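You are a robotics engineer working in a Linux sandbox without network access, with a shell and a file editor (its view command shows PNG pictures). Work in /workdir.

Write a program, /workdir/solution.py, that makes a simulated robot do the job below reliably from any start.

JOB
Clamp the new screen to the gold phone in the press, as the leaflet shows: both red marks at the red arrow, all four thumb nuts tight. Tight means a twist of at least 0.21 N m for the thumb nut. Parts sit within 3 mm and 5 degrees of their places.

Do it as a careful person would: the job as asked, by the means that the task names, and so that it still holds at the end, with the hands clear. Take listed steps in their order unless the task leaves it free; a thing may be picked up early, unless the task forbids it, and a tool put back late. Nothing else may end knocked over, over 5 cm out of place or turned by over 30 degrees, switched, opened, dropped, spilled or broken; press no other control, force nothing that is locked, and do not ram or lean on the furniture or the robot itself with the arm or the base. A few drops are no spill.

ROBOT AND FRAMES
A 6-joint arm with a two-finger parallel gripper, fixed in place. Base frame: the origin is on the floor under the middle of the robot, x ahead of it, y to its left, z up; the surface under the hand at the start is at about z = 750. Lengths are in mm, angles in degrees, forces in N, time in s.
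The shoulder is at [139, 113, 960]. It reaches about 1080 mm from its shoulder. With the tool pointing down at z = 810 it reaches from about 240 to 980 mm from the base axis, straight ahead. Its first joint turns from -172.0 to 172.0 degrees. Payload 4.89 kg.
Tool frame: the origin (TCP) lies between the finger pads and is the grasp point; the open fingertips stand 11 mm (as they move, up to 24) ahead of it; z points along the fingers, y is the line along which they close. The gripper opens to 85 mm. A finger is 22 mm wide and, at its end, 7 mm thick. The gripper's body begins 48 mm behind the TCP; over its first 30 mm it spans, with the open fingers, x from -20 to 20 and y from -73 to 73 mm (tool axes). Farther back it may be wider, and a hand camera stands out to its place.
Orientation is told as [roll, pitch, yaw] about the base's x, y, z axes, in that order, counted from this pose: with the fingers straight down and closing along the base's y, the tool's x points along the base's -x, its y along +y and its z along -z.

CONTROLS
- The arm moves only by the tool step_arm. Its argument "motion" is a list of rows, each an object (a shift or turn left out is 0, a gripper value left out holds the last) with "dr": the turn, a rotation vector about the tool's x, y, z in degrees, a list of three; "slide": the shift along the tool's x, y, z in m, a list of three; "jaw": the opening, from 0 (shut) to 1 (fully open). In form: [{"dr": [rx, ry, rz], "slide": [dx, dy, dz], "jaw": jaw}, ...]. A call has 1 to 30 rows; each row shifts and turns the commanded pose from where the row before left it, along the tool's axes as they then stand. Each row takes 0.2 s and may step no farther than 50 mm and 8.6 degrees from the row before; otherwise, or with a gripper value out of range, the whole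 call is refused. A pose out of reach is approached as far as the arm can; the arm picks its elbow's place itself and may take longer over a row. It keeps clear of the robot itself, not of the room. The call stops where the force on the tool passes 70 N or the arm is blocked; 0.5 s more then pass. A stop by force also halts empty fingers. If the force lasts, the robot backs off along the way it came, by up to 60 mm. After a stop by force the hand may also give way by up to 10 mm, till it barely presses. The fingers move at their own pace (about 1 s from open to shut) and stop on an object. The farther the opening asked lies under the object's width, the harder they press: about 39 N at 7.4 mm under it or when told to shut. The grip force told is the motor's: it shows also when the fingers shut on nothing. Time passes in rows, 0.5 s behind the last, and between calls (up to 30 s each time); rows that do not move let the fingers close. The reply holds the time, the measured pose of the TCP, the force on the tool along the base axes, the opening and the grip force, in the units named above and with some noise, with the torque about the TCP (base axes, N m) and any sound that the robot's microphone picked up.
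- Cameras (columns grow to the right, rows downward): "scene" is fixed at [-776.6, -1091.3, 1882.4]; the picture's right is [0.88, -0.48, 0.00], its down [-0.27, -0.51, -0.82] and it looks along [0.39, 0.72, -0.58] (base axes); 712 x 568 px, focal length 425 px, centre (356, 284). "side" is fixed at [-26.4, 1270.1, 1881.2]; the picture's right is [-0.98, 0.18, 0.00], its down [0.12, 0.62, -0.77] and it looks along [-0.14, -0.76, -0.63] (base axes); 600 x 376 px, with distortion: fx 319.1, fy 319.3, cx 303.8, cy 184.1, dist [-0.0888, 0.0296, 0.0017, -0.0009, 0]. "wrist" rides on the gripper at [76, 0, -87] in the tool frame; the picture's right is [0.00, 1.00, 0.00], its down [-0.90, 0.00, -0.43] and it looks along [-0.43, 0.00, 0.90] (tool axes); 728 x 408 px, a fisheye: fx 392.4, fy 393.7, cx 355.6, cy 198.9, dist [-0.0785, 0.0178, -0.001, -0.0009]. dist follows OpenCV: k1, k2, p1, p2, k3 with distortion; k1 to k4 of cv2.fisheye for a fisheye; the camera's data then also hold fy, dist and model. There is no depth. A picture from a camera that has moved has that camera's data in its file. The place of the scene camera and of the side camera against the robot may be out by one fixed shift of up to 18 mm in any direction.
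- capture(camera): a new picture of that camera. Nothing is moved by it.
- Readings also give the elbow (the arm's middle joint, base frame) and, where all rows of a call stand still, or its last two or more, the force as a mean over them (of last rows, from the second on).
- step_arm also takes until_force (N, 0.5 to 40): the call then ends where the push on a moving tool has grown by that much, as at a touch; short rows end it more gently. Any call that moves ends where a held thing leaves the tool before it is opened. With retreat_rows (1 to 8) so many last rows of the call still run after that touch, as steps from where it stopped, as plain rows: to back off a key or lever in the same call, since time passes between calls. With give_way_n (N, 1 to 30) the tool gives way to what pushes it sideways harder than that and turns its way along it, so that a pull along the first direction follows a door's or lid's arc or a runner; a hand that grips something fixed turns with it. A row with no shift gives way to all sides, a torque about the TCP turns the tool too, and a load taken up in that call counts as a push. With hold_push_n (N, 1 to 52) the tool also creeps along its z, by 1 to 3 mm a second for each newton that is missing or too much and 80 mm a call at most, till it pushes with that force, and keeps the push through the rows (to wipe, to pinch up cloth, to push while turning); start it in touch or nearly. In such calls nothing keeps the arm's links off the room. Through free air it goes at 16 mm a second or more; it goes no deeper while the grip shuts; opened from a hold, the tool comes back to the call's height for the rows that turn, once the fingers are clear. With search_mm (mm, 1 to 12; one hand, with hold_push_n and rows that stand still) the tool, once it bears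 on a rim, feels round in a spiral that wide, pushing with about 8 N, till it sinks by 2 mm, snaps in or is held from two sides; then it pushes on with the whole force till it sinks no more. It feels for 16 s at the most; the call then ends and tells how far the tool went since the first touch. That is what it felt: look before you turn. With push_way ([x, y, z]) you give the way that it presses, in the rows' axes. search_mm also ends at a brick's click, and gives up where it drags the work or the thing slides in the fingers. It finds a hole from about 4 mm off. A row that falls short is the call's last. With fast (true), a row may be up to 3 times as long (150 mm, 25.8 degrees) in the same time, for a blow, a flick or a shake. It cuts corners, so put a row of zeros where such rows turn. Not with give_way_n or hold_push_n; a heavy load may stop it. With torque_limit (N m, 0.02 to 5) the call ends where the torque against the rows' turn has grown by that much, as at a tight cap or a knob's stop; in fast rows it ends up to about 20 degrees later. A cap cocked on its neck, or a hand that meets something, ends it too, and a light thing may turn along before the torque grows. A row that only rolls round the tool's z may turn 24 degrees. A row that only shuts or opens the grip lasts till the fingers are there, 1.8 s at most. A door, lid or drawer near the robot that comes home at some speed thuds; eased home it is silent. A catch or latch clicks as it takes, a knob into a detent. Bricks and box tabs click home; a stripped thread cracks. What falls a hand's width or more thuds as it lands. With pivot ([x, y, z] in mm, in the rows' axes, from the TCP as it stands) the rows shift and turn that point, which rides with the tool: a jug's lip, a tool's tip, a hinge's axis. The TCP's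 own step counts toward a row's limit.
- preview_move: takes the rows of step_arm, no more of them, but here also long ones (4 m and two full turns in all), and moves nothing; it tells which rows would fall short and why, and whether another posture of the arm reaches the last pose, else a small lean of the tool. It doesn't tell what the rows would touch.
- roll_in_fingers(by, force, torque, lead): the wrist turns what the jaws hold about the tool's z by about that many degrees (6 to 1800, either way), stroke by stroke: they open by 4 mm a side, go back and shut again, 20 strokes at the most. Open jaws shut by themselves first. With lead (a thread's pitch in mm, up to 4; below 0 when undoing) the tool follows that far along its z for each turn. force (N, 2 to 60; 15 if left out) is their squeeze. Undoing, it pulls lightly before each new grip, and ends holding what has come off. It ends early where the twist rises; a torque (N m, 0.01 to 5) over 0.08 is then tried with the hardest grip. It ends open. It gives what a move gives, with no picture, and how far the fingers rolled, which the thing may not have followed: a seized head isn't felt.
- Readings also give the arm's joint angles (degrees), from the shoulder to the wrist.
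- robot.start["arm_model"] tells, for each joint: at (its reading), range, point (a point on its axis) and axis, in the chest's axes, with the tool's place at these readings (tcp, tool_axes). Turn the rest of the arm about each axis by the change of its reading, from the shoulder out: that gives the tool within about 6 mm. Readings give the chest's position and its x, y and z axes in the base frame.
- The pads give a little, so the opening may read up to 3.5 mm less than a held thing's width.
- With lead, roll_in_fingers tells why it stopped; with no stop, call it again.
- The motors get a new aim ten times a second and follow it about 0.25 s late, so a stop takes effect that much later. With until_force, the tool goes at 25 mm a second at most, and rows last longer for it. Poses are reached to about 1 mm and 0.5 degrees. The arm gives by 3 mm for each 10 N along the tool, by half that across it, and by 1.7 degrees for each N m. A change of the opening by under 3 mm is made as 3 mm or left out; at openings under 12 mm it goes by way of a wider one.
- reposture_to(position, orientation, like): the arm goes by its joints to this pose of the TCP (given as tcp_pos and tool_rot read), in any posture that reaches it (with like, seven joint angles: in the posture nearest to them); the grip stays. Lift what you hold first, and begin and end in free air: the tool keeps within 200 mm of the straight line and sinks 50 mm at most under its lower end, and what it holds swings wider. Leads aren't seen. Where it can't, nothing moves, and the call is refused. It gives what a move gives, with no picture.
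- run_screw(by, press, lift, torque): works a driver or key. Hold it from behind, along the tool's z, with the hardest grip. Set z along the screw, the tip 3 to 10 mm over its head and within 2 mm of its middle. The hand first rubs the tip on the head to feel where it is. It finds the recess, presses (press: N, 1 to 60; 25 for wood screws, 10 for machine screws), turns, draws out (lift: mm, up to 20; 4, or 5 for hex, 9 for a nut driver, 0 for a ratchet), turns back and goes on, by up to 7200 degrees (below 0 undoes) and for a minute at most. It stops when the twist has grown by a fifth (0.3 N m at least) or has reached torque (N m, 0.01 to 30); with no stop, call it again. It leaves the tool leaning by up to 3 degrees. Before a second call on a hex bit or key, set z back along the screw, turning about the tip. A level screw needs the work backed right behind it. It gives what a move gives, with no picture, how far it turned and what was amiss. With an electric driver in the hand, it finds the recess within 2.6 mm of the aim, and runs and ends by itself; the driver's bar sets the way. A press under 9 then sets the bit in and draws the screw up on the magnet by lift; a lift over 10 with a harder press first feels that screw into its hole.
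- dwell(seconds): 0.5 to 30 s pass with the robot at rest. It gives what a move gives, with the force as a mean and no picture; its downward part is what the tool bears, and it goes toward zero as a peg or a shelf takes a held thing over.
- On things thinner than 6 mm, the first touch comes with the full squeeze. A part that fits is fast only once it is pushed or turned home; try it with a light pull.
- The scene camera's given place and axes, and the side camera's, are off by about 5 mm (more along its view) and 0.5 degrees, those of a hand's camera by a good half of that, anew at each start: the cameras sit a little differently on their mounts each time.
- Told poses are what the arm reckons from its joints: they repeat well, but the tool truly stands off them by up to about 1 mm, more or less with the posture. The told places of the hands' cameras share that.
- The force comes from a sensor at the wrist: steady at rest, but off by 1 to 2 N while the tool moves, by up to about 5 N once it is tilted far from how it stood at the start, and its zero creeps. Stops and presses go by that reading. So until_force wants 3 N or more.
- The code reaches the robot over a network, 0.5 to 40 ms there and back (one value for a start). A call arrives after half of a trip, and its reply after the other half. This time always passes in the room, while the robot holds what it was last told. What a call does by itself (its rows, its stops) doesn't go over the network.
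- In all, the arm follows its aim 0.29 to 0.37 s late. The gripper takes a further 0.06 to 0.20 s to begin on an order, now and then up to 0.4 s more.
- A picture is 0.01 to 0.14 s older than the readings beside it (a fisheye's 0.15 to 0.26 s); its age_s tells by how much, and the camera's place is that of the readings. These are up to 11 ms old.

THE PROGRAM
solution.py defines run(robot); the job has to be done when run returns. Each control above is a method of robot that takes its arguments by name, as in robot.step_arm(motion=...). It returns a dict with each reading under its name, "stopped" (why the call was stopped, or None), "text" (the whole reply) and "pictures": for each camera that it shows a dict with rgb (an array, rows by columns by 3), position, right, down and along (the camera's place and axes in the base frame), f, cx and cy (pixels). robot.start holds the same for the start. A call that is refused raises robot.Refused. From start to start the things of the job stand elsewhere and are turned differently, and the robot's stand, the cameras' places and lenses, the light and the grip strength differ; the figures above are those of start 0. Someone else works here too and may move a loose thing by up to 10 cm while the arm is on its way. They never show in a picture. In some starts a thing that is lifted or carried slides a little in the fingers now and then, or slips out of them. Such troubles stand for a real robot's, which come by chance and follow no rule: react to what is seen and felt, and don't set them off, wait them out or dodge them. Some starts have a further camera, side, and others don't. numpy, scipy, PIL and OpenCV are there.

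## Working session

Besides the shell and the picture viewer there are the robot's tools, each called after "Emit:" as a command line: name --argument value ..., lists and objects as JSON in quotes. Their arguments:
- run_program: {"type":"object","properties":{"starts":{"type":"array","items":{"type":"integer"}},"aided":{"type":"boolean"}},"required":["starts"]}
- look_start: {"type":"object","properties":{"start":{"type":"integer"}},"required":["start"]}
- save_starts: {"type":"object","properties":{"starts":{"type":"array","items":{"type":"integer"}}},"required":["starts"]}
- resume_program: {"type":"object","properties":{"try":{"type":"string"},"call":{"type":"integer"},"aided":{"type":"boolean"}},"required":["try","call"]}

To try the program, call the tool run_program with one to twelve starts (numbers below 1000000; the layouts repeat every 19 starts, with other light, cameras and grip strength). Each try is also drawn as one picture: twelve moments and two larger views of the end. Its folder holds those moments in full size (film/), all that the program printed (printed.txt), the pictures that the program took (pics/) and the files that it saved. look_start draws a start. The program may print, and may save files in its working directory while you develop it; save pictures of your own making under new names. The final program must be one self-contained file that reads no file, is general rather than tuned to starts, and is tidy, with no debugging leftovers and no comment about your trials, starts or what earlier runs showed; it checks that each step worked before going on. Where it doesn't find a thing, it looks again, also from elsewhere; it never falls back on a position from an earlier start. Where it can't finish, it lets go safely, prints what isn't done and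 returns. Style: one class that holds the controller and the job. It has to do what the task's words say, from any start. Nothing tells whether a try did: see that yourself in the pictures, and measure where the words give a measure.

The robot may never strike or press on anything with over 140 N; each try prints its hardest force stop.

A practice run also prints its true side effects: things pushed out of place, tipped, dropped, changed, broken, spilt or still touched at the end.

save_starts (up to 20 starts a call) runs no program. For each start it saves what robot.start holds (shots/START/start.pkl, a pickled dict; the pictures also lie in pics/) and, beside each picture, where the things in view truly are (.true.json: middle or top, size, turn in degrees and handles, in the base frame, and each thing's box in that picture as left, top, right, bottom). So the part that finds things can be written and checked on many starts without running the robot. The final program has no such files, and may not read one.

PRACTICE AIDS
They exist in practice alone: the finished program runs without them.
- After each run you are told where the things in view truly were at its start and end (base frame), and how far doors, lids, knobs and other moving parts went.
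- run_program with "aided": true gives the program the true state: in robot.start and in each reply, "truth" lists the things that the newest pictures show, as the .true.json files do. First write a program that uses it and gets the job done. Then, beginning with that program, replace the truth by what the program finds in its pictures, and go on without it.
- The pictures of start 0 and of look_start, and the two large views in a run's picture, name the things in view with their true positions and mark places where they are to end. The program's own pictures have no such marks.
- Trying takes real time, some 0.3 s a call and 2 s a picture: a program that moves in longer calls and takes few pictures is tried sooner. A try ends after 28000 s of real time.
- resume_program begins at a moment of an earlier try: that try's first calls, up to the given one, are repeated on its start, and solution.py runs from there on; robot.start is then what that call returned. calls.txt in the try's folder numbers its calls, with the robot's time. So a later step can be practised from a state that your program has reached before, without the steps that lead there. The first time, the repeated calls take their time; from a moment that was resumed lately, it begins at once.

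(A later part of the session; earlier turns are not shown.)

```bash
cd /workdir && sed -n 296,442p src/b_job.py; cat src/c_dev.py; cat dv.py tr.sh nud.sh mk.sh
```

```text
                around.append(self.look_from(press[:3, 3] + 15 * UP - 225 * sight, ahead + yaw, pitch))
            fit = calibrate(near + far[::4] + around, self.level)
            if fit:
                self.mount, self.press, self.level = fit.mount, fit.pose, fit.pose[2, 3]
                self.views = [variant(view, pose=view.told @ self.mount) for view in near + far]
                self.obstacles = self.obstacles_with(tall_things(self.views[3:], self.level))
                return
        raise RuntimeError('the press could not be measured')

    def in_press(self, pose):
        return (abs(between(self.press, pose)[:2, 3]) < np.array(BASE.size[:2]) / 2).all()

    def may_lie(self, pose):
        """Whether a ring seen at this pose can be a loose one, on the bench or on the plate."""
        height = pose[2, 3] - self.level
        if not self.in_press(pose):
            return -4 < height < 22
        return 33 < height < 47 and min(apart(pose, frame(self.stud_top(stud))) for stud in range(4)) > 9

    def sightings(self, part):
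        """Where the views at hand suggest that the part lies, each with its view, the likeliest first."""
        for view, stud in product(self.views, () if part.period else STUDS):
            hide(view, self.press @ frame((*stud, BUFFER.seat)), box(variant(NUT, size=(18, 18, 30)), 0))
        found = [(pose, score, view) for view in self.views for rest in part.rests
                 for pose, score in detect(part, view, self.level + rest)
                 if (score > 0.5 if part.period else score > 0.7 and self.may_lie(pose))]
        found.sort(key=lambda item: -item[1] - 0.2 * any(
            view is not item[2] and apart(pose, item[0]) < 7 for pose, _, view in found))
        kept = []
        for pose, _, view in found:
            if all(apart(pose, other) > part.size[1] for other, _ in kept):
                kept.append((pose, view))
        return kept

    def search(self, part):
        """Yield places to try for a part, taking new pictures from ever more places as they run out."""
        yield from self.sightings(part)
        ahead = self.bearing_of(self.press)
        for stations in (product(((370, 6), (560, -12)), (-30, 0, 30)),
                         product(((380, 20), (480, 0), (660, -12)), (-50, -15, 15, 50))):
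            self.rise(295)
            self.jaw(0)
            self.views = [self.look_over(ahead + offset, *station) for station, offset in stations]
            yield from self.sightings(part)

    def forget(self, part, pose):
        for view in self.views:
            hide(view, pose, box(part, 0))

    def follow_press(self, view, slack=2.5):
        """Take over the press's pose from a view if it is off by more than slack; False if it isn't seen."""
        marker, place = self.marker
        expected = self.press @ place
        pose = track(marker, expected, view)
        if pose is None:
            pose = locate(variant(marker, rests=(place[2, 3],)), expected, [view], self.level, 150)
        if pose is not None:
            turn = wrap(bearing(pose[:, 0]) - bearing(expected[:, 0]), marker.period)
            if max(apart(pose, expected), 1.5 * abs(turn)) > slack:
                press = flat(pose[:3, 3], bearing(expected[:, 0]) + turn) @ np.linalg.inv(place)
                self.press = flat((*press[:2, 3], self.level), bearing(press[:, 0]))
        return pose is not None

    def find_press_again(self):
        """Look at the press from higher up, from one side after the other."""
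        for turn, height in ((0, 250), (-60, 250), (60, 250), (0, 350)):
            yaw = self.bearing_of(self.press) + turn
            view = self.look_from(self.press[:3, 3] + height * UP - 40 * heading(yaw), yaw, 0)
            if self.part:
                self.check_grip(view)
            if self.follow_press(view):
                return
        raise RuntimeError('the press is no longer seen')

    def place_of(self, part):
        """Where a flat part belongs."""
        return self.press @ (self.phone_place if part is SCREEN else np.eye(4)) @ frame((0, 0, part.seat))

    def stud_top(self, stud):
        return transform(self.press, self.studs)[stud]

    def over_stud(self, stud):
        """Tool pose that has the camera nearly over a stud and the rest of the plate in view."""
        top = self.stud_top(stud)
        roll = self.roll(hand(top, bearing(self.press[:3, 3] - top)))
        return self.upright((*top[:2], self.level + CRUISE + 6), np.clip(roll, -150, 150)) @ frame((-55, 0, 0))

    # --------------------------------------------------------------------------- handling one part

    def flat_grasp(self, part, pose):
        """Tool pose across the middle of a flat part that also lets the wrist set it down."""
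        def strain(tool):
            laying = abs(self.roll(self.place_of(part) @ between(pose, tool))) if part.period == 360 else 0
            return max(abs(self.roll(tool)), laying) + 360 * (laying > ROLL_LIMIT - 2)

        place = (*pose[:2, 3], max(pose[2, 3] + part.tips, self.level + 0.5) + fingertip(part.width))
        return min((hand(place, bearing(pose[:, 0]) + turn) for turn in (0, 180)), key=strain)

    def ring_grasp(self, part, pose, view):
        """Tool pose on a ring that is in reach, clear of its neighbours and as square as can be."""
        obstacles = self.obstacles_with(transform(self.press, PRESS_BULK))
        tools, costs = [], []
        for spin, pitch in product(range(0, 360, 10), (0, -15, -25, -35, 15, 25, 35)):
            tool = pose @ hand((0, 0, part.tips), spin, pitch)
            lowest = tool[2, 3] - 11 * abs(tool[2, 0]) - self.level
            tool = moved(tool, max(0.0, 2 - lowest) * UP) @ frame((0, 0, -fingertip(part.width)))
            if abs(tool[2, 1]) < 0.1 and tilt(tool) < 38 and abs(self.roll(tool)) < ROLL_LIMIT - 15:
                line = tool @ frame([(0, 0, -back) for back in range(0, 140, 20)])
                if max(self.swing(end)[1] for end in line[::6]) < ARM_LENGTH:
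                    room = self.clearance(line, obstacles)
                    tools.append(tool)
                    costs.append(max(0.0, 25 - room) + 3 * max(0.0, 10 - room)
                                 + (12 + abs(pitch) / 5) * bool(pitch) + abs(self.roll(tool)) / 30)
        if not tools:
            return None
        return tools[np.argmin(costs + 60 * clutter(part, pose, view, [yaw_and_lean(tool)[0] for tool in tools]))]

    def approach_flat(self, part, pose, view):
        """Bring the open fingers over a flat part till a look from there agrees: pose, view and grasp."""
        for _ in range(5):
            self.travel(self.flat_grasp(part, pose) @ frame((0, 0, -85)))
            view = self.look()
            pose = locate(part, pose, [view], self.level, 150)
            if pose is None:
                break
            pose = flat(pose[:3, 3], bearing(pose[:, 0]))
            grasp = self.flat_grasp(part, pose)
            if apart(grasp, self.tool) < 8 and length(turn_of(between(grasp, self.tool))) < 11:
                return pose, view, grasp
        return None

    def approach_ring(self, part, pose, view):
        """Measure a ring from beside its grasp and from over it, till both agree: pose, view and grasp."""
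        for _ in range(5):
            planned, grasp = pose, self.ring_grasp(part, pose, view)
            if grasp is None:
                break
            self.travel(max((grasp @ frame((0, side, -105)) for side in (-65, 65)),
                            key=lambda tool: min(40, self.clearance(tool)) - self.swing(tool)[1] / 100))
            view = self.look()
            found = locate(part, planned, [view], self.level, 150)
            if found is None:
                break
            pose = flat(found[:3, 3])
            if apart(pose, planned) > 15:
                continue
            self.travel(moved(grasp, (pose - planned)[:3, 3] * (1, 1, 0)) @ frame((0, 0, -70)))


# ---- development only
import pickle, functools, traceback, time
np.set_printoptions(suppress=True, linewidth=220, precision=2)
TRUE_NAMES = {'stud': 'xx', 'press': 'press base', 'phone': 'gold phone', 'screen': 'new screen', 'foam pad': 'foam pad', 'pressure plate': 'pressure plate', 'buffer': 'buffer', 'thumb nut': 'thumb nut'}
LOG = []
import builtins
TRACE = open('trace.txt', 'w')
def tprint(*a): builtins.print(*a, file=TRACE, flush=True)
CAP = [None]
_mv = make_view
def show(x):
    if isinstance(x, np.ndarray) and x.shape == (4, 4):
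        if x[2, 2] < 0: return 'T<%.1f %.1f %.1f y%.1f t%.1f>' % (*x[:3, 3], yaw_and_lean(x)[0], tilt(x))
        return 'P<%.1f %.1f %.1f y%.1f t%.1f>' % (*x[:3, 3], bearing(x[:, 0]), tilt(x))
    if isinstance(x, SimpleNamespace): return getattr(x, 'name', None) or ('view%s' % getattr(x, 'n', '') if hasattr(x, 'rgb') else 'fit')
    if isinstance(x, (tuple, list)): return '(' + ' '.join(show(y) for y in x) + ')'
    if isinstance(x, float): return '%.2f' % x
    return str(x)
DEPTH = [0]; JOB = [None]
def truth(job, name, near=None):
    T = [t for t in ((CAP[0] if CAP[0] and CAP[0]['_t'] == job.reply['time_s'] else job.reply).get('truth') or []) if TRUE_NAMES[name] in t['name'] and 'centre' in t]
    if near is not None and T: T = [min(T, key=lambda t: length(np.subtract(t['centre'][:2], near[:2, 3])))]
    return ' '.join('TRUE[%s z%s y%s t%s]' % (t['centre'][:2], t.get('foot_top_z'), round(wrap(t.get('yaw', 0) + 90)), t.get('tilt')) for t in T)
def traced(name, f, method=True):
    @functools.wraps(f)
    def g(*a, **k):
        job = JOB[0]
        if name in ('fetch', 'lay', 'fit_flat', 'fit_ring', 'survey', 'tighten', 'set_down', 'run_down', 'twist', 'thread', 'put_aside', 'find_press_again', 'approach_ring'):
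            tprint('  ' * DEPTH[0] + '> ' + name, show(a[method:]), 't=%.0f' % job.reply['time_s'])
        DEPTH[0] += 1
        try: r = f(*a, **k)
        finally: DEPTH[0] -= 1
        extra = ''
        if name in ('locate', 'track'): extra = truth(job, a[0].name, a[1]) + ' #%d' % (len(LOG) - 1)
        if name == 'follow_press': extra = show(job.press) + truth(job, 'press')
        if name == 'check_grip': extra = 'gap %.1f f%.0f grip %s %s at %s %s #%d' % (job.gap, job.reply['grasp_force'], job.grip[:3, 3], turn_of(DOWN @ job.grip @ flat((0, 0, 0), 0 if job.grip[1, 1] > 0 else 180)), show(job.tool @ job.grip), truth(job, job.part.name, job.tool), len(LOG) - 1)
        if name in ('feel', 'set_down'): extra = show(job.tool) + ' F%s' % job.reply['wrist_force'] + (truth(job, job.part.name, job.tool) if job.part else '')
        if name == 'move':
            if r or 'until_force' in k: return r
            extra = show(job.tool) + str(job.reply['stopped'])[:150]
        tprint('  ' * DEPTH[0] + name, show(a[method:]) if name not in ('check_grip', 'follow_press', 'approach_flat', 'approach_ring', 'take', 'ring_grasp', 'locate') else '', '->', show(r), extra) if name not in ('fit_flat', 'fit_ring', 'lay', 'survey', 'fetch') else None
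        return r
    return g
for n in ('move', 'feel', 'find_press', 'survey', 'follow_press', 'approach_flat', 'approach_ring', 'check_grip', 'take', 'fetch', 'find_press_again', 'set_down', 'lay', 'fit_flat', 'fit_ring', 'tighten', 'run_down', 'ring_grasp', 'sightings', 'find_stud', 'regrip', 'ring_on', 'ease', 'spin', 'thread', 'put_aside'):
    if hasattr(ScreenPress, n): setattr(ScreenPress, n, traced(n, getattr(ScreenPress, n)))
locate = traced('locate', locate, False); track = traced('track', track, False)
def _log(self, tag): r = self.reply; tprint('  ' * DEPTH[0] + tag, show(self.tool), 'F', r['wrist_force'], 'T', r['ft_torque'][2], 'gap', self.gap, r['grasp_force'], (r['stopped'] or '')[:130], truth(self, self.part.name if self.part else 'thumb nut', self.tool), r['text'][:260].replace('\n', ' ') if tag == 'search' else '')
ScreenPress.log = _log
_refine = refine
def refine(part, pose, views, spread, mount=None):
    f = _refine(part, pose, views, spread, mount)
    if JOB[0].press is not None or mount is not None: tprint('  ' * DEPTH[0] + '. refine %s sup %.2f seen %.2f sc %.2f' % (part.name, f.support, f.seen, contrast(part, f.pose[None], views, 1.5)[0]), show(f.pose))
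    return f
_look = ScreenPress.look
def look(self):
    v = _look(self); v.n = len(LOG)
    LOG.append(dict(pic=CAP[0]['pictures']['wrist'], tool=self.tool, gap=self.gap, truth=CAP[0].get('truth'), part=self.part and self.part.name, grip=self.grip, press=self.press, t=self.reply['time_s']))
    return v
ScreenPress.look = look
def dump(job):
    pickle.dump(dict(log=LOG, mount=job.mount, level=job.level, press=job.press, marker=job.marker[1], studs=job.studs, bias=job.bias, homes=job.homes, cloud=job.obstacles.data), open('log.pkl', 'wb'))
class Spy:
    def __init__(s, r): s._r = r
    def __getattr__(s, n): return getattr(s._r, n)
    last = {}
    def step_arm(s, **k):
        r = s._r.step_arm(**k); job = JOB[0]
        if job.press is not None and job.marker[0] is PLATE_RIM:
            for t in r.get('truth') or []:
                if 'centre' in t and (t['name'] in ('yellow buffer', 'blue pressure plate', 'orange foam pad', 'new screen')) and t['centre'][2] < 798 and job.in_press(frame(t['centre'])):
                    key = t['name'][:6] + str(int(np.argmin([apart(frame(t['centre']), frame(job.stud_top(i))) for i in range(4)])) if 'buffer' in t['name'] else '')
                    now = (t['foot_top_z'], t['tilt'])
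                    if s.last.get(key) != now and not job.part: tprint('WATCH t=%.1f' % r['time_s'], key, now, 'rows', len(k['motion']), list(k['motion'][0])); s.last[key] = now
        return r
    def capture(s, **k):
        CAP[0] = r = s._r.capture(**k); r['_t'] = JOB[0].reply['time_s']; return r
def run(robot):
    job = JOB[0] = ScreenPress(Spy(robot)); t0 = time.time()
    try: job.run()
    except Exception: tprint(traceback.format_exc()); print(traceback.format_exc()[-300:])
    print('END t=%.0f real=%.0f cpu=%.0f' % (job.reply['time_s'], time.time() - t0, time.process_time())); dump(job)
import pickle,glob,sys,numpy as np,cv2,time
exec(open('/workdir/src/a_vision.py').read()+open('/workdir/src/b_job.py').read())
np.set_printoptions(suppress=True,linewidth=200,precision=2)
NAMES={'press':'press base','phone':'gold phone','screen':'new screen','foam pad':'foam pad','pressure plate':'pressure plate','buffer':'buffer','thumb nut':'thumb nut'}
def load(run): return pickle.load(open(glob.glob(f'/workdir/runs/{run}/log.pkl')[0],'rb'))
def vw(D,i):
    l=D['log'][i]; v=make_view(l['pic'],D['mount']); hide_fingers(v,l['tool'],l['gap']); return v
def raw(D,i): return D['log'][i]['pic']['rgb'][...,::-1].copy()
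def true(D,i,part): return [t for t in D['log'][i]['truth'] or [] if NAMES[part.name] in t['name'] and 'centre' in t]
def draw(im,v,part,pose,sc=1,col=(0,0,255)):
    P,_=silhouette(part,pose,v)
    for u in project(v,transform(pose,P)): cv2.circle(im,tuple(((u+.5)*sc-.5).round().astype(int)),1,col,-1)
def mont(ims,cols,f='/workdir/v/a.png'):
    ims=list(ims)
    while len(ims)%cols: ims.append(ims[0]*0)
    cv2.imwrite(f,np.vstack([np.hstack(ims[k:k+cols]) for k in range(0,len(ims),cols)]))
def sh(x): return 'P<%.1f %.1f %.1f y%.1f t%.1f>' % (*x[:3, 3], bearing(x[:, 0]), tilt(x))
if __name__=='__main__':
    D=load(sys.argv[1]); sc=float(sys.argv[3]); ims=[]
    for i in sys.argv[4:]:
        im=cv2.resize(raw(D,int(i)),None,fx=sc,fy=sc,interpolation=cv2.INTER_AREA if sc<1 else cv2.INTER_CUBIC); cv2.putText(im,i,(5,18),0,.6,(255,0,255),2); ims.append(im)
    mont(ims,int(sys.argv[2]))
#!/bin/bash
# tr.sh run from_regex n [grep-v regex]
sed -e 's/sightings (\([a-z ]*\)) -> /sightings /' -e 's/^ *//' -e 's/ t0\.0>/>/g' runs/$1/trace.txt | awk "/$2/{p=1} p" | grep -Ev "${4:-^\. refine|ring_grasp|^approach|^track \(press|^follow_press|^find_stud}" | head -$3 | cut -c1-${W:-175}
#!/bin/bash
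grep -E '^ *(grip|nudge|ease)' runs/$1/trace.txt | python3 -c "
import sys,re
o=''
for l in sys.stdin:
    l=l.strip()
    if l.startswith(('grip','nudge')):
        T=re.search(r' T (\S+) gap (\S+) (\S+)',l); y=re.search(r'\] y(-?\d+) t',l)
        if l.startswith('grip'): o='f%s y%s:'%(T[3],y and y[1])
        else: o+=' %d'%round(float(T[1])*100)
        last=y and y[1]
    else: print(l[5:],o,'y',last if o else ''); o=''
"
#!/bin/sh
# mk.sh [dev [extra]]
cd /workdir; cat src/a_vision.py src/b_job.py > solution.py
[ "$1" = dev ] && cat src/c_dev.py >> solution.py
[ -n "$2" ] && cat $2 >> solution.py
python -m py_compile solution.py && wc -l solution.py
```

```bash
cd /workdir && ls runs/028_start11 runs/028_start1; wc -l runs/028_start*/trace.txt; tail -60 runs/028_start11/trace.txt | cut -c1-220
```

```text
runs/028_start1:
calls.txt
film
film.png
log.pkl
pics
printed.txt
solution.py
trace.txt

runs/028_start11:
calls.txt
film
film.png
log.pkl
pics
printed.txt
solution.py
trace.txt
   126 runs/028_start1/trace.txt
   183 runs/028_start11/trace.txt
   872 runs/028_start16/trace.txt
   805 runs/028_start18/trace.txt
  1986 total
    check_grip  -> True gap 53.2 f3 grip [-1.49 -0.16 20.85] [-0.04  0.49 -0.02] at P<573.5 -234.3 846.5 y179.7 t0.8> TRUE[[573.0, -233.0] z[847.0, 856.0] y-180 t0] #43
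        . refine press sup 0.64 seen 0.74 sc 0.52 P<571.7 -346.8 749.3 y-0.2 t0.4>
      track (press P<571.6 -345.7 748.9 y-0.4 t0.0> view43) -> P<571.7 -346.8 749.3 y-0.2 t0.4> TRUE[[572.0, -344.0] z[750.0, 811.0] y0 t0] #43
    follow_press  -> True P<571.6 -345.7 748.9 y-0.4 t0.0>TRUE[[572.0, -344.0] z[750.0, 811.0] y0 t0]
    > set_down (P<571.6 -345.7 774.0 y-0.4 t0.0>) t=232
        . refine foam pad sup 0.98 seen 0.70 sc 0.66 P<571.6 -345.4 787.3 y179.6 t0.1>
      check_grip  -> True gap 53.2 f3 grip [-1.16  0.09 20.81] [-0.07  0.74 -0.16] at P<571.6 -345.4 787.3 y179.6 t0.1> TRUE[[571.0, -344.0] z[788.0, 797.0] y-180 t1] #44
      feel (T<570.2 -345.8 789.8 y-0.2 t0.7> 3) -> False T<570.7 -345.5 795.6 y-0.2 t0.8> F[0.2, -0.5, 1.0]TRUE[[572.0, -344.0] z[776.0, 784.0] y-180 t0]
    set_down (P<571.6 -345.7 774.0 y-0.4 t0.0>) -> True T<570.7 -345.5 795.6 y-0.2 t0.8> F[0.2, -0.5, 1.0]TRUE[[572.0, -344.0] z[776.0, 784.0] y-180 t0]
      . refine press sup 0.72 seen 1.00 sc 0.79 P<571.5 -345.9 749.1 y-0.3 t0.1>
    track (press P<571.6 -345.7 748.9 y-0.4 t0.0> view45) -> P<571.5 -345.9 749.1 y-0.3 t0.1> TRUE[[572.0, -344.0] z[750.0, 811.0] y0 t0] #45
  follow_press  -> True P<571.5 -345.9 748.9 y-0.3 t0.0>TRUE[[572.0, -344.0] z[750.0, 811.0] y0 t0]
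    . refine foam pad sup 0.95 seen 1.00 sc 0.93 P<571.4 -345.8 774.0 y-0.3 t0.2>
  track (foam pad P<571.5 -345.9 774.0 y-0.3 t0.0> view45) -> P<571.4 -345.8 774.0 y-0.3 t0.2> TRUE[[572.0, -344.0] z[776.0, 784.0] y-180 t0] #45
> fit_flat (pressure plate) t=241
  > fetch (pressure plate ()) t=241
    sightings (pressure plate) -> ((P<530.7 -477.1 748.9 y-177.7 t0.0> view10)) 
        . refine pressure plate sup 0.89 seen 0.76 sc 0.73 P<529.7 -476.4 749.8 y1.9 t0.4>
      locate  -> P<529.7 -476.4 749.8 y1.9 t0.4> TRUE[[531.0, -475.0] z[750.0, 778.0] y2 t0] #46
    approach_flat  -> (P<529.7 -476.4 749.8 y1.9 t0.0> view46 T<529.7 -476.4 782.9 y1.9 t0.0>) 
      feel (T<529.7 -476.4 782.9 y1.9 t0.0>) -> True T<530.2 -476.8 782.8 y2.2 t0.1> F[0.0, 0.3, 0.1]
        . refine pressure plate sup 0.83 seen 0.49 sc 0.44 P<530.2 -476.2 822.8 y2.1 t0.1>
      check_grip  -> True gap 18.0 f36 grip [ 0.44  0.   32.97] [0. 0. 0.] at P<529.3 -476.4 823.3 y2.2 t0.1> TRUE[[531.0, -475.0] z[824.0, 852.0] y2 t0] #47
    take  -> True 
  > lay () t=256
      . refine pressure plate sup 0.83 seen 0.48 sc 0.44 P<574.0 -196.6 833.4 y-0.6 t0.6>
    check_grip  -> True gap 18.0 f36 grip [ 0.44  0.   32.97] [0. 0. 0.] at P<573.5 -196.5 834.3 y-0.4 t0.4> TRUE[[575.0, -196.0] z[833.0, 863.0] y0 t1] #48
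        . refine press sup 0.50 seen 0.89 sc 0.48 P<571.6 -347.1 748.8 y-0.2 t0.1>
      track (press P<571.5 -345.9 748.9 y-0.3 t0.0> view48) -> None TRUE[[572.0, -344.0] z[750.0, 811.0] y0 t0] #48
        . refine press sup 0.46 seen 1.00 sc 0.53 P<571.3 -349.7 748.3 y-0.3 t1.6>
      locate  -> None TRUE[[572.0, -344.0] z[750.0, 811.0] y0 t0] #48
    follow_press  -> False P<571.5 -345.9 748.9 y-0.3 t0.0>TRUE[[572.0, -344.0] z[750.0, 811.0] y0 t0]
    > find_press_again () t=259
        . refine pressure plate sup 0.79 seen 0.49 sc 0.44 P<601.8 -366.7 879.6 y-34.3 t0.1>
      check_grip  -> True gap 18.0 f36 grip [ 0.44  0.   32.97] [0. 0. 0.] at P<601.6 -366.4 880.6 y-34.2 t0.3> TRUE[[603.0, -365.0] z[880.0, 909.0] y-34 t0] #49
          . refine press sup 0.00 seen 0.02 sc 0.00 P<571.5 -345.9 748.9 y-0.3 t0.0>
        track (press P<571.5 -345.9 748.9 y-0.3 t0.0> view49) -> None TRUE[[572.0, -344.0] z[750.0, 811.0] y0 t0] #49
        locate  -> None TRUE[[572.0, -344.0] z[750.0, 811.0] y0 t0] #49
      follow_press  -> False P<571.5 -345.9 748.9 y-0.3 t0.0>TRUE[[572.0, -344.0] z[750.0, 811.0] y0 t0]
        . refine pressure plate sup 0.81 seen 0.49 sc 0.44 P<569.2 -382.3 879.7 y-94.2 t0.1>
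      check_grip  -> True gap 18.0 f36 grip [ 0.44  0.   32.97] [0. 0. 0.] at P<569.1 -381.8 880.5 y-94.0 t0.0> TRUE[[570.0, -381.0] z[880.0, 909.0] y-94 t0] #50
          . refine press sup 0.00 seen 0.00 sc 0.00 P<566.4 -346.8 748.9 y3.4 t0.0>
        track (press P<571.5 -345.9 748.9 y-0.3 t0.0> view50) -> None TRUE[[572.0, -344.0] z[750.0, 811.0] y0 t0] #50
        locate  -> None TRUE[[572.0, -344.0] z[750.0, 811.0] y0 t0] #50
      follow_press  -> False P<571.5 -345.9 748.9 y-0.3 t0.0>TRUE[[572.0, -344.0] z[750.0, 811.0] y0 t0]
        . refine pressure plate sup 0.81 seen 0.48 sc 0.44 P<605.1 -330.0 879.8 y25.5 t0.5>
      check_grip  -> True gap 18.0 f36 grip [ 0.44  0.   32.97] [0. 0. 0.] at P<604.4 -330.5 880.8 y25.6 t0.3> TRUE[[606.0, -329.0] z[880.0, 909.0] y26 t0] #51
          . refine press sup 0.00 seen 0.00 sc 0.00 P<571.5 -345.9 748.9 y-0.3 t0.0>
        track (press P<571.5 -345.9 748.9 y-0.3 t0.0> view51) -> None TRUE[[572.0, -344.0] z[750.0, 811.0] y0 t0] #51
        locate  -> None TRUE[[572.0, -344.0] z[750.0, 811.0] y0 t0] #51
      follow_press  -> False P<571.5 -345.9 748.9 y-0.3 t0.0>TRUE[[572.0, -344.0] z[750.0, 811.0] y0 t0]
        . refine pressure plate sup 0.81 seen 0.49 sc 0.44 P<601.2 -366.3 980.0 y-34.1 t0.2>
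      check_grip  -> True gap 18.0 f37 grip [ 0.44  0.   32.97] [0. 0. 0.] at P<600.7 -366.1 980.5 y-34.0 t0.1> TRUE[[602.0, -365.0] z[980.0, 1009.0] y-34 t0] #52
          . refine press sup 0.00 seen 0.00 sc 0.00 P<571.5 -345.9 748.9 y-0.3 t0.0>
        track (press P<571.5 -345.9 748.9 y-0.3 t0.0> view52) -> None TRUE[[572.0, -344.0] z[750.0, 811.0] y0 t0] #52
        locate  -> None TRUE[[572.0, -344.0] z[750.0, 811.0] y0 t0] #52
      follow_press  -> False P<571.5 -345.9 748.9 y-0.3 t0.0>TRUE[[572.0, -344.0] z[750.0, 811.0] y0 t0]
> put_aside () t=274
  feel (T<530.2 -476.4 776.8 y1.9 t0.0>) -> False T<530.4 -477.1 782.8 y2.0 t0.1> F[-0.4, -0.1, -2.3]TRUE[[531.0, -476.0] z[750.0, 778.0] y2 t0]
put_aside () -> (P<529.7 -476.4 749.8 y1.9 t0.0> view53) 
```

```bash
cd /workdir && python dv.py 028_start11 2 1 48 49 45 53; W=200 ./tr.sh 028_start1 'fit_flat .foam' 70
```

```text
> fit_flat (foam pad) t=158
> fetch (foam pad ()) t=158
sightings ((P<585.6 -64.1 765.3 y92.4> view3)) 
locate  -> P<585.9 -64.5 764.2 y92.4 t0.8> TRUE[[585.0, -65.0] z[766.0, 774.0] y92 t0] #29
feel (T<585.9 -64.5 784.7 y-87.6>) -> True T<586.2 -64.0 785.4 y-87.8 t0.3> F[-0.8, 0.6, 0.3]
check_grip  -> True gap 54.0 f2 grip [-0.55 -0.   20.87] [ 0.  0. -0.] at P<586.2 -64.6 836.5 y92.6 t0.1> TRUE[[585.0, -65.0] z[838.0, 847.0] y92 t0] #30
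take  -> True 
> lay () t=174
check_grip  -> False gap 54.0 f2 grip [-0.95 -0.06 20.19] [ 0.01  0.42 -0.12] at P<610.8 -138.1 847.2 y169.4 t0.7> TRUE[[609.0, -139.0] z[848.0, 857.0] y169 t0] #31
track (foam pad P<589.1 -249.0 774.4 y-10.4> view32) -> P<589.2 -243.8 774.1 y-10.8 t0.1> TRUE[[605.0, -149.0] z[750.0, 769.0] y174 t9] #32
> fetch (foam pad ((P<589.1 -249.0 774.4 y-10.4> view32))) t=181
locate  -> P<606.4 -147.3 754.3 y173.9 t5.5> TRUE[[605.0, -149.0] z[750.0, 769.0] y174 t9] #33
locate  -> P<606.4 -147.7 754.2 y174.1 t7.8> TRUE[[605.0, -149.0] z[750.0, 769.0] y174 t9] #34
feel (T<606.4 -147.7 774.8 y-5.9>) -> False T<606.0 -148.0 781.4 y-6.0 t0.2> F[-0.8, -0.8, 2.0]
take  -> False 
locate  -> P<606.4 -147.7 753.9 y174.1 t7.8> TRUE[[605.0, -149.0] z[750.0, 769.0] y174 t9] #35
feel (T<606.4 -147.7 774.5 y-5.9>) -> False T<606.4 -148.1 781.1 y-5.6 t0.1> F[-0.6, -0.5, 1.4]
take  -> False 
locate  -> P<606.3 -147.9 754.1 y174.2 t7.7> TRUE[[605.0, -149.0] z[750.0, 769.0] y174 t8] #36
feel (T<606.3 -147.9 774.7 y-5.8>) -> False T<606.1 -148.2 781.3 y-5.5 t0.3> F[-0.8, -0.5, 1.8]
take  -> False 
sightings () 
sightings ((P<607.9 -149.1 749.3 y173.8> view38)) 
locate  -> P<606.1 -148.1 754.2 y174.3 t7.8> TRUE[[605.0, -149.0] z[750.0, 769.0] y174 t9] #43
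feel (T<606.1 -148.1 774.8 y-5.7>) -> False T<606.2 -148.6 781.3 y-5.6 t0.2> F[-0.6, -0.1, 1.8]
take  -> False 
locate  -> P<606.3 -148.2 754.0 y174.4 t7.8> TRUE[[605.0, -149.0] z[750.0, 769.0] y174 t9] #44
feel (T<606.3 -148.2 774.6 y-5.6>) -> False T<606.2 -148.4 781.6 y-5.6 t0.2> F[-0.7, -0.7, 2.1]
take  -> False 
locate  -> P<606.2 -148.2 754.1 y174.5 t7.5> TRUE[[605.0, -149.0] z[750.0, 769.0] y174 t9] #45
feel (T<606.2 -148.2 774.7 y-5.5>) -> False T<606.6 -148.6 781.5 y-5.6 t0.2> F[-0.3, -0.9, 1.7]
take  -> False 
sightings ((P<605.5 -150.2 749.3 y-5.7> view52)) 
locate  -> P<606.3 -148.3 753.8 y174.7 t7.8> TRUE[[605.0, -150.0] z[750.0, 769.0] y174 t9] #58
feel (T<606.3 -148.3 774.4 y-5.3>) -> False T<606.7 -148.2 781.4 y-5.4 t0.3> F[-0.5, -1.0, 1.7]
take  -> False 
locate  -> P<606.1 -148.4 754.1 y174.7 t7.5> TRUE[[605.0, -150.0] z[750.0, 769.0] y175 t8] #59
feel (T<606.1 -148.4 774.6 y-5.3>) -> False T<605.8 -148.8 781.7 y-5.4 t0.3> F[-0.2, -0.6, 1.2]
take  -> False 
locate  -> P<606.3 -148.9 753.9 y174.7 t7.9> TRUE[[605.0, -150.0] z[750.0, 769.0] y175 t8] #60
feel (T<606.3 -148.9 774.5 y-5.3>) -> False T<606.4 -148.9 781.5 y-5.4 t0.3> F[-0.2, -0.6, 1.3]
take  -> False 
```

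View /workdir/v/a.png

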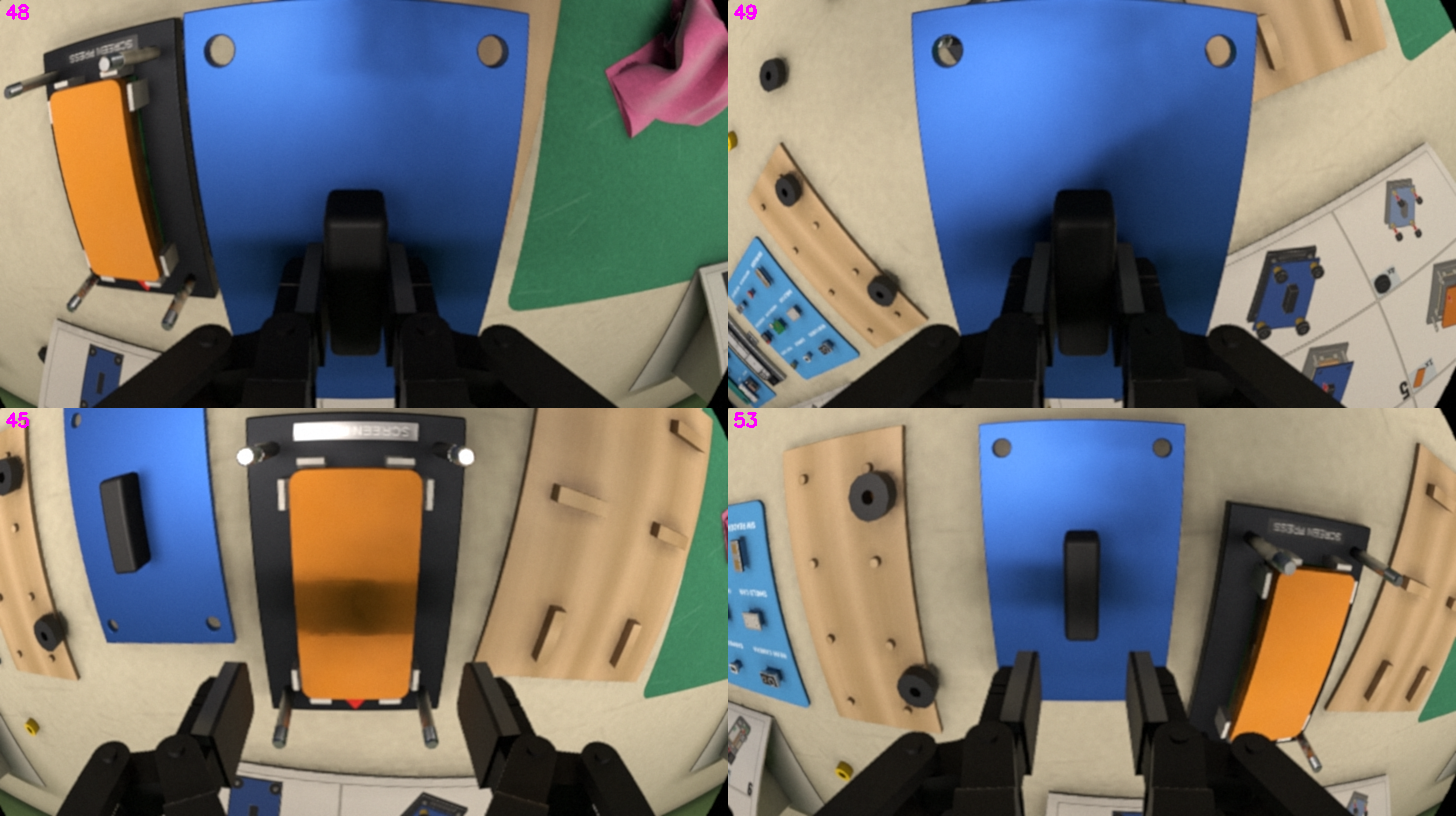

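```bash
cd /workdir && for s in 16 18; do echo == $s; ./nud.sh 028_start$s | cut -c1-150; grep -E 'WATCH|search' runs/028_start$s/trace.txt | cut -c1-260| head -30; done
```

```text
== 16
(0 0.12 90) -> (0.05 0) f19.8 y-160: 7 9 5 3 0 8 4 5 3 5 5 8 5 6 6 4 7 6 y 110
(1 0.12 90) -> (0.04 0) f25.3 y-17: 7 6 4 4 6 6 7 4 4 7 6 6 6 6 5 5 5 4 y -107
(2 0.12 90) -> (0.03 0) f23.2 y121: 7 2 5 7 6 5 4 4 7 5 6 5 7 5 7 5 6 5 y 32
(3 0.12 90) -> (0.03 0) f23.4 y-38: 5 4 5 1 4 4 5 6 3 5 5 4 5 6 4 4 6 2 y -127
(0 0.12 90) -> (0.04 0) f22.9 y110: 4 4 5 7 4 5 2 4 5 4 6 4 4 7 4 4 5 5 y 20
(1 0.12 90) -> (0.07 0) f27.5 y-107: 6 7 5 3 6 4 1 4 3 6 4 5 8 4 4 5 5 9 y 163
(2 0.12 90) -> (0.10 0) f23.8 y31: 6 5 6 6 5 6 4 4 3 5 5 4 5 3 5 8 6 11 y -59
(3 0.12 90) -> (0.05 0) f20.7 y-126: 5 5 6 3 9 5 6 6 4 5 3 4 5 7 4 4 3 5 y 144
(0 0.12 90) -> (0.34 0) f23.0 y20: 34 y 16
(1 0.12 90) -> (0.28 0) f24.4 y163: 30 y 159
(2 0.12 90) -> (0.16 0) f20.4 y-59: 19 y -63
(3 0.12 90) -> (0.17 0) f23.5 y144: 6 4 11 20 y 124
(0 0.34 180) -> (0.37 5.00) f42.1 y16: 31 36 41 y 11
(1 0.34 180) -> (0.42 2.50) f42.0 y159: 32 43 y 152
(2 0.34 180) -> (0.35 12.50) f42.0 y-63: 19 23 26 24 26 38 y -76
(3 0.34 180) -> (0.32 17.50) f42.3 y124: 22 26 30 35 31 29 32 26 y 110
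(0 0.34 180) -> (0.35 0) f41.8 y10: 5 36 y 10
(1 0.34 180) -> (0.37 0) f42.0 y152: 40 y 150
(2 0.34 180) -> (0.35 10.00) f41.8 y-76: 26 21 18 9 29 36 y -78
(3 0.34 180) -> (0.40 0) f41.5 y110: 43 y 106
WATCH t=242.1 new sc ([773.0, 775.0], 0) rows 1 ['jaw']
WATCH t=242.1 orange ([775.0, 783.0], 0) rows 1 ['jaw']
WATCH t=242.1 blue p ([783.0, 811.0], 0) rows 1 ['jaw']
      search T<346.1 -115.9 819.1 y-49.9 t1.2> F [0.1, -0.6, 1.5] T 0.0 gap 16.9 21.0 stopped in row 3: it sank and bears again, or is held from two sides; the commanded pose is now the measured one TRUE[[345.0, -116.0] z[788.0, 802.0] y-29 t4] time_s: 277.4 t
WATCH t=279.3 yellow0 ([789.0, 801.0], 0) rows 1 ['dr', 'slide']
      search T<452.0 -242.2 817.9 y101.8 t0.8> F [0.2, -0.3, 2.6] T 0.02 gap 17.7 22.8 stopped in row 3: it sank and bears again, or is held from two sides; the commanded pose is now the measured one TRUE[[452.0, -243.0] z[788.0, 800.0] y-24 t1] time_s: 322.0 
WATCH t=323.8 yellow1 ([789.0, 801.0], 0) rows 1 ['dr', 'slide']
WATCH t=395.1 yellow2 ([789.0, 801.0], 0) rows 1 ['dr', 'slide']
WATCH t=462.8 yellow3 ([789.0, 801.0], 0) rows 1 ['dr', 'slide']
WATCH t=572.4 new sc ([773.0, 776.0], 0) rows 8 ['dr']
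WATCH t=572.4 orange ([776.0, 784.0], 0) rows 8 ['dr']
WATCH t=1255.3 orange ([775.0, 784.0], 0) rows 1 ['dr']
WATCH t=1256.1 orange ([775.0, 783.0], 0) rows 1 ['dr']
WATCH t=1470.9 new sc ([773.0, 775.0], 0) rows 1 ['dr']
WATCH t=1495.5 new sc ([773.0, 776.0], 0) rows 1 ['dr']
WATCH t=1512.6 new sc ([773.0, 775.0], 0) rows 1 ['dr']
== 18
(0 0.12 90) -> (0.08 0) f20.1 y36: 7 7 6 7 7 6 8 8 9 8 10 9 9 8 10 11 11 10 y -54
(1 0.12 90) -> (0.04 0) f24.0 y-137: 6 6 6 6 6 6 6 7 7 6 7 6 7 6 7 6 6 6 y 134
(2 0.12 90) -> (0.33 0) f19.8 y124: 36 y 124
(3 0.12 90) -> (0.04 0) f20.0 y-140: 6 7 6 6 6 6 6 6 6 7 7 6 5 6 6 6 5 6 y 129
(0 0.12 90) -> (0.09 0) f20.7 y-54: 5 6 5 5 7 6 6 6 6 6 6 6 6 6 10 12 9 9 y -144
(1 0.12 90) -> (0.15 0) f24.1 y134: 5 5 5 7 6 6 12 17 y 94
(3 0.12 90) -> (0.12 0) f20.2 y129: 9 11 12 15 y 109
(0 0.12 90) -> (0.22 0) f20.2 y-144: 25 y -148
(0 0.34 180) -> (0.37 0) f41.5 y-148: 39 y -148
(1 0.34 180) -> (0.36 55.00) f42.0 y96: 5 8 13 19 18 17 16 16 17 17 16 19 17 18 20 24 21 24 26 21 15 12 16 13 26 19 14 5 38 y 22
(2 0.34 180) -> (0.73 0) f42.1 y124: 75 y 124
(3 0.34 180) -> (0.35 22.50) f41.2 y109: 5 5 5 5 5 5 5 6 6 10 13 17 17 19 13 19 21 26 26 28 33 37 y 32
(0 0.34 180) -> (0.65 2.50) f42.4 y-148: 37 68 y -148
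(1 0.34 180) -> (0.50 0) f41.8 y22: 53 y 18
(2 0.34 180) -> (0.77 0) f42.0 y124: 79 y 124
(3 0.34 180) -> (0.78 0) f42.1 y32: 81 y 32
      search T<587.8 -240.3 825.5 y-6.6 t0.4> F [-0.1, 0.4, 0.0] T 0.02 gap 17.9 41.6 stopped in row 3: it sank and bears again, or is held from two sides; the commanded pose is now the measured one TRUE[[587.0, -240.0] z[783.0, 811.0] y-7 t0] time_s: 232.3 tc
      search T<589.3 -239.1 825.6 y-7.6 t0.2> F [-1.8, -1.7, 0.2] T -0.01 gap 17.9 41.9 stopped in row 3: it sank and bears again, or is held from two sides; the commanded pose is now the measured one TRUE[[588.0, -239.0] z[783.0, 811.0] y-8 t0] time_s: 238.3 
      search T<589.8 -238.5 825.4 y-6.6 t0.3> F [4.2, 2.3, 1.8] T -1.17 gap 18.4 41.8  TRUE[[588.0, -238.0] z[783.0, 811.0] y-8 t0] time_s: 255.4 tcp_pos: [589.8, -238.1, 825.4] tool_rot: [-0.3, 0.0, -6.6] wrist_force: [4.2, 2.3, 1.8] mean force: [-0.08, -0.19
      search T<588.9 -239.8 825.9 y-6.1 t0.3> F [0.8, 0.6, 1.1] T 0.03 gap 17.9 41.8 stopped in row 3: it sank and bears again, or is held from two sides; the commanded pose is now the measured one TRUE[[588.0, -239.0] z[783.0, 811.0] y-6 t0] time_s: 271.9 tcp
WATCH t=281.4 new sc ([773.0, 775.0], 0) rows 1 ['jaw']
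WATCH t=281.4 orange ([775.0, 783.0], 0) rows 1 ['jaw']
WATCH t=281.4 blue p ([783.0, 811.0], 0) rows 1 ['jaw']
      search T<663.7 -206.1 819.4 y-156.6 t0.9> F [-0.1, 0.4, 3.7] T 0.03 gap 17.6 19.2 stopped in row 3: it sank and bears again, or is held from two sides; the commanded pose is now the measured one TRUE[[663.0, -206.0] z[788.0, 801.0] y-55 t2] time_s: 311.3
WATCH t=313.2 yellow0 ([789.0, 801.0], 0) rows 1 ['dr', 'slide']
      search T<512.0 -271.2 818.8 y23.5 t0.5> F [-1.4, -1.1, 3.5] T 0.01 gap 16.8 14.5 stopped in row 3: it sank and bears again, or is held from two sides; the commanded pose is now the measured one TRUE[[512.0, -271.0] z[788.0, 800.0] y136 t0] time_s: 359.7 
WATCH t=361.9 yellow1 ([789.0, 801.0], 0) rows 2 ['dr', 'slide']
      search T<652.8 -287.5 817.7 y171.9 t1.1> F [0.0, 1.9, 3.7] T 0.03 gap 16.8 15.5 stopped in row 3: it sank and bears again, or is held from two sides; the commanded pose is now the measured one TRUE[[654.0, -287.0] z[788.0, 800.0] y148 t0] time_s: 408.0 t
WATCH t=410.6 yellow2 ([789.0, 801.0], 0) rows 3 ['dr', 'slide']
WATCH t=451.3 yellow3 ([789.0, 801.0], 0) rows 1 ['dr', 'slide']
      search T<663.2 -204.9 838.7 y-156.0 t1.3> F [0.4, -1.5, 1.6] T 0.01 gap 27.5 24.1 stopped in row 3: it sank and bears again, or is held from two sides; the commanded pose is now the measured one TRUE[[663.0, -205.0] z[809.0, 824.0] y-148 t0] time_s: 492.
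WATCH t=574.5 new sc ([773.0, 776.0], 0) rows 8 ['dr']
WATCH t=574.5 orange ([776.0, 784.0], 0) rows 8 ['dr']
WATCH t=922.0 orange ([775.0, 783.0], 0) rows 8 ['dr']
WATCH t=930.0 new sc ([773.0, 777.0], 1) rows 8 ['dr']
WATCH t=930.0 orange ([775.0, 785.0], 1) rows 8 ['dr']
WATCH t=930.0 yellow1 ([790.0, 802.0], 0) rows 8 ['dr']
WATCH t=930.0 yellow0 ([790.0, 802.0], 0) rows 8 ['dr']
WATCH t=931.3 yellow1 ([790.0, 802.0], 1) rows 1 ['jaw']
WATCH t=972.3 yellow3 ([791.0, 803.0], 1) rows 1 ['dr', 'slide']
WATCH t=1066.5 new sc ([773.0, 776.0], 1) rows 8 ['dr']
WATCH t=1066.5 orange ([775.0, 784.0], 1) rows 8 ['dr']
WATCH t=1066.5 yellow1 ([789.0, 802.0], 1) rows 8 ['dr']
WATCH t=1075.2 new sc ([773.0, 776.0], 0) rows 8 ['dr']
WATCH t=1075.2 orange ([775.0, 784.0], 0) rows 8 ['dr']
WATCH t=1075.2 yellow1 ([789.0, 801.0], 0) rows 8 ['dr']
```

```bash
cd /workdir && for r in runs/0{15,16,17,18,19,20,28}_*; do [ -f $r/trace.txt ] && echo $r $(grep -E 'check_grip' $r/trace.txt | grep -oE 'gap [0-9.]+ f[0-9]+' | awk '{k=int($2/2+.5)*2; if(!(k in s)){s[k]=1; printf "%s/%s ", $2,$3}}') '|' $(grep -E 'refine press' $r/trace.txt | awk '{printf "%s ", $5}'); done; head -3 runs/028_start1/calls.txt | cut -c1-400
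```

```text
runs/016_start5 | 0.83 0.86 0.78 0.60 0.83 0.80
runs/017_start1 | 0.86 0.88 0.89 0.77 0.89 0.78 0.79 sup sup sup 0.55 sup sup 0.63 sup sup 0.54 sup sup sup sup sup sup sup sup
runs/017_start10 | 0.78 0.81 0.85 0.74 0.85 0.76 0.77 sup sup sup 0.58 sup sup 0.62 sup sup sup sup sup sup sup sup sup sup sup sup sup sup sup sup sup sup sup sup sup sup sup sup sup sup sup sup sup sup sup sup
runs/017_start18 | 0.81 0.86 0.85 0.70 0.87 0.73 0.74 sup sup sup sup 0.70 sup sup sup sup sup sup sup sup sup sup sup sup sup sup sup sup
runs/017_start2 | 0.81 0.86 0.84 0.74 0.93 0.96 0.86 sup sup sup 0.79 sup sup 0.78 sup sup 0.79 sup sup
runs/018_start1 | 0.86 0.86 0.89 0.76 0.79 0.85 0.72 0.82 0.79 0.83 0.83 0.72 0.73 0.83 0.82 0.80 0.80 0.82 0.80 0.85 0.88 0.75 0.79
runs/018_start11 | 0.82 0.86 0.80 0.64 0.64 0.64 0.67 0.70 0.71 0.71 0.73 0.69 0.65 0.65 0.65 0.67 0.71 0.73 0.71 0.71 0.73 0.71 0.72
runs/018_start18 | 0.80 0.86 0.87 0.82 0.80 0.79 0.75 0.90 0.83 0.89 0.76 0.73 0.86 0.67 0.68 0.80 0.79 0.80 0.73 0.63 0.60 0.58 0.78
runs/018_start2 | 0.83 0.89 0.84 0.76 0.74 0.74 0.75 0.74 0.75 0.79 0.76 0.90 0.85 0.96 0.96 0.96 0.91 sup sup sup 0.75 sup sup sup sup sup sup sup sup
runs/019_start1 | 0.86 0.86 0.87 0.80 0.89 0.76 0.79 sup sup sup 0.65 sup sup sup sup sup sup sup sup sup sup sup sup sup sup sup sup sup sup sup sup sup sup sup sup sup sup sup sup sup sup sup sup sup sup sup sup sup sup sup sup sup
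runs/019_start11 | 0.83 0.86 0.84 0.71 0.85 0.67 0.72 sup sup sup 0.62 sup sup sup sup sup sup sup sup sup sup sup sup sup sup sup sup sup sup sup sup sup sup sup sup sup
runs/019_start18 | 0.80 0.89 0.87 0.62 0.79 0.77 0.87 0.72 0.75 sup sup sup 0.73 sup sup sup sup sup sup sup sup sup sup sup sup sup sup sup sup sup sup sup sup sup sup sup sup sup sup sup
runs/019_start2 | 0.82 0.88 0.92 0.95 0.95 0.96 0.93 sup sup sup 0.71 sup sup sup sup sup sup sup sup sup sup sup sup sup sup sup sup sup sup sup sup sup sup
runs/020_start2 |
runs/028_start1 58.8/f20 54.4/f17 | 0.87 0.88 0.89 0.82 0.84 0.87
runs/028_start11 58.8/f21 54.4/f17 18.0/f36 | 0.82 0.88 0.80 0.68 0.67 0.62 0.69 0.67 0.77 0.64 0.72 sup sup sup 0.50 0.46 sup 0.00 sup 0.00 sup 0.00 sup 0.00
runs/028_start16 58.8/f24 54.9/f19 17.9/f42 14.8/f7 15.1/f8 27.3/f25 26.8/f28 21.6/f0 | 0.89 0.87 0.95 0.88 0.98 0.98 0.85 sup sup sup 0.69 sup sup sup sup sup sup sup sup sup sup sup sup sup sup sup sup sup sup sup sup sup sup sup sup sup sup sup sup sup sup sup sup sup sup sup sup sup sup sup sup sup sup sup sup sup
runs/028_start18 58.9/f21 54.4/f20 17.9/f41 14.7/f10 15.2/f7 27.5/f24 25.9/f20 | 0.79 0.87 0.87 0.77 0.87 0.77 0.75 sup sup sup 0.72 sup sup 0.70 sup sup sup sup sup sup sup sup sup sup sup sup sup sup sup sup sup sup sup sup sup sup sup sup sup sup sup sup sup sup sup sup sup sup sup sup sup sup sup
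1 2.0 s step_arm
2 3.9 s step_arm
3 4.9 s dwell
```

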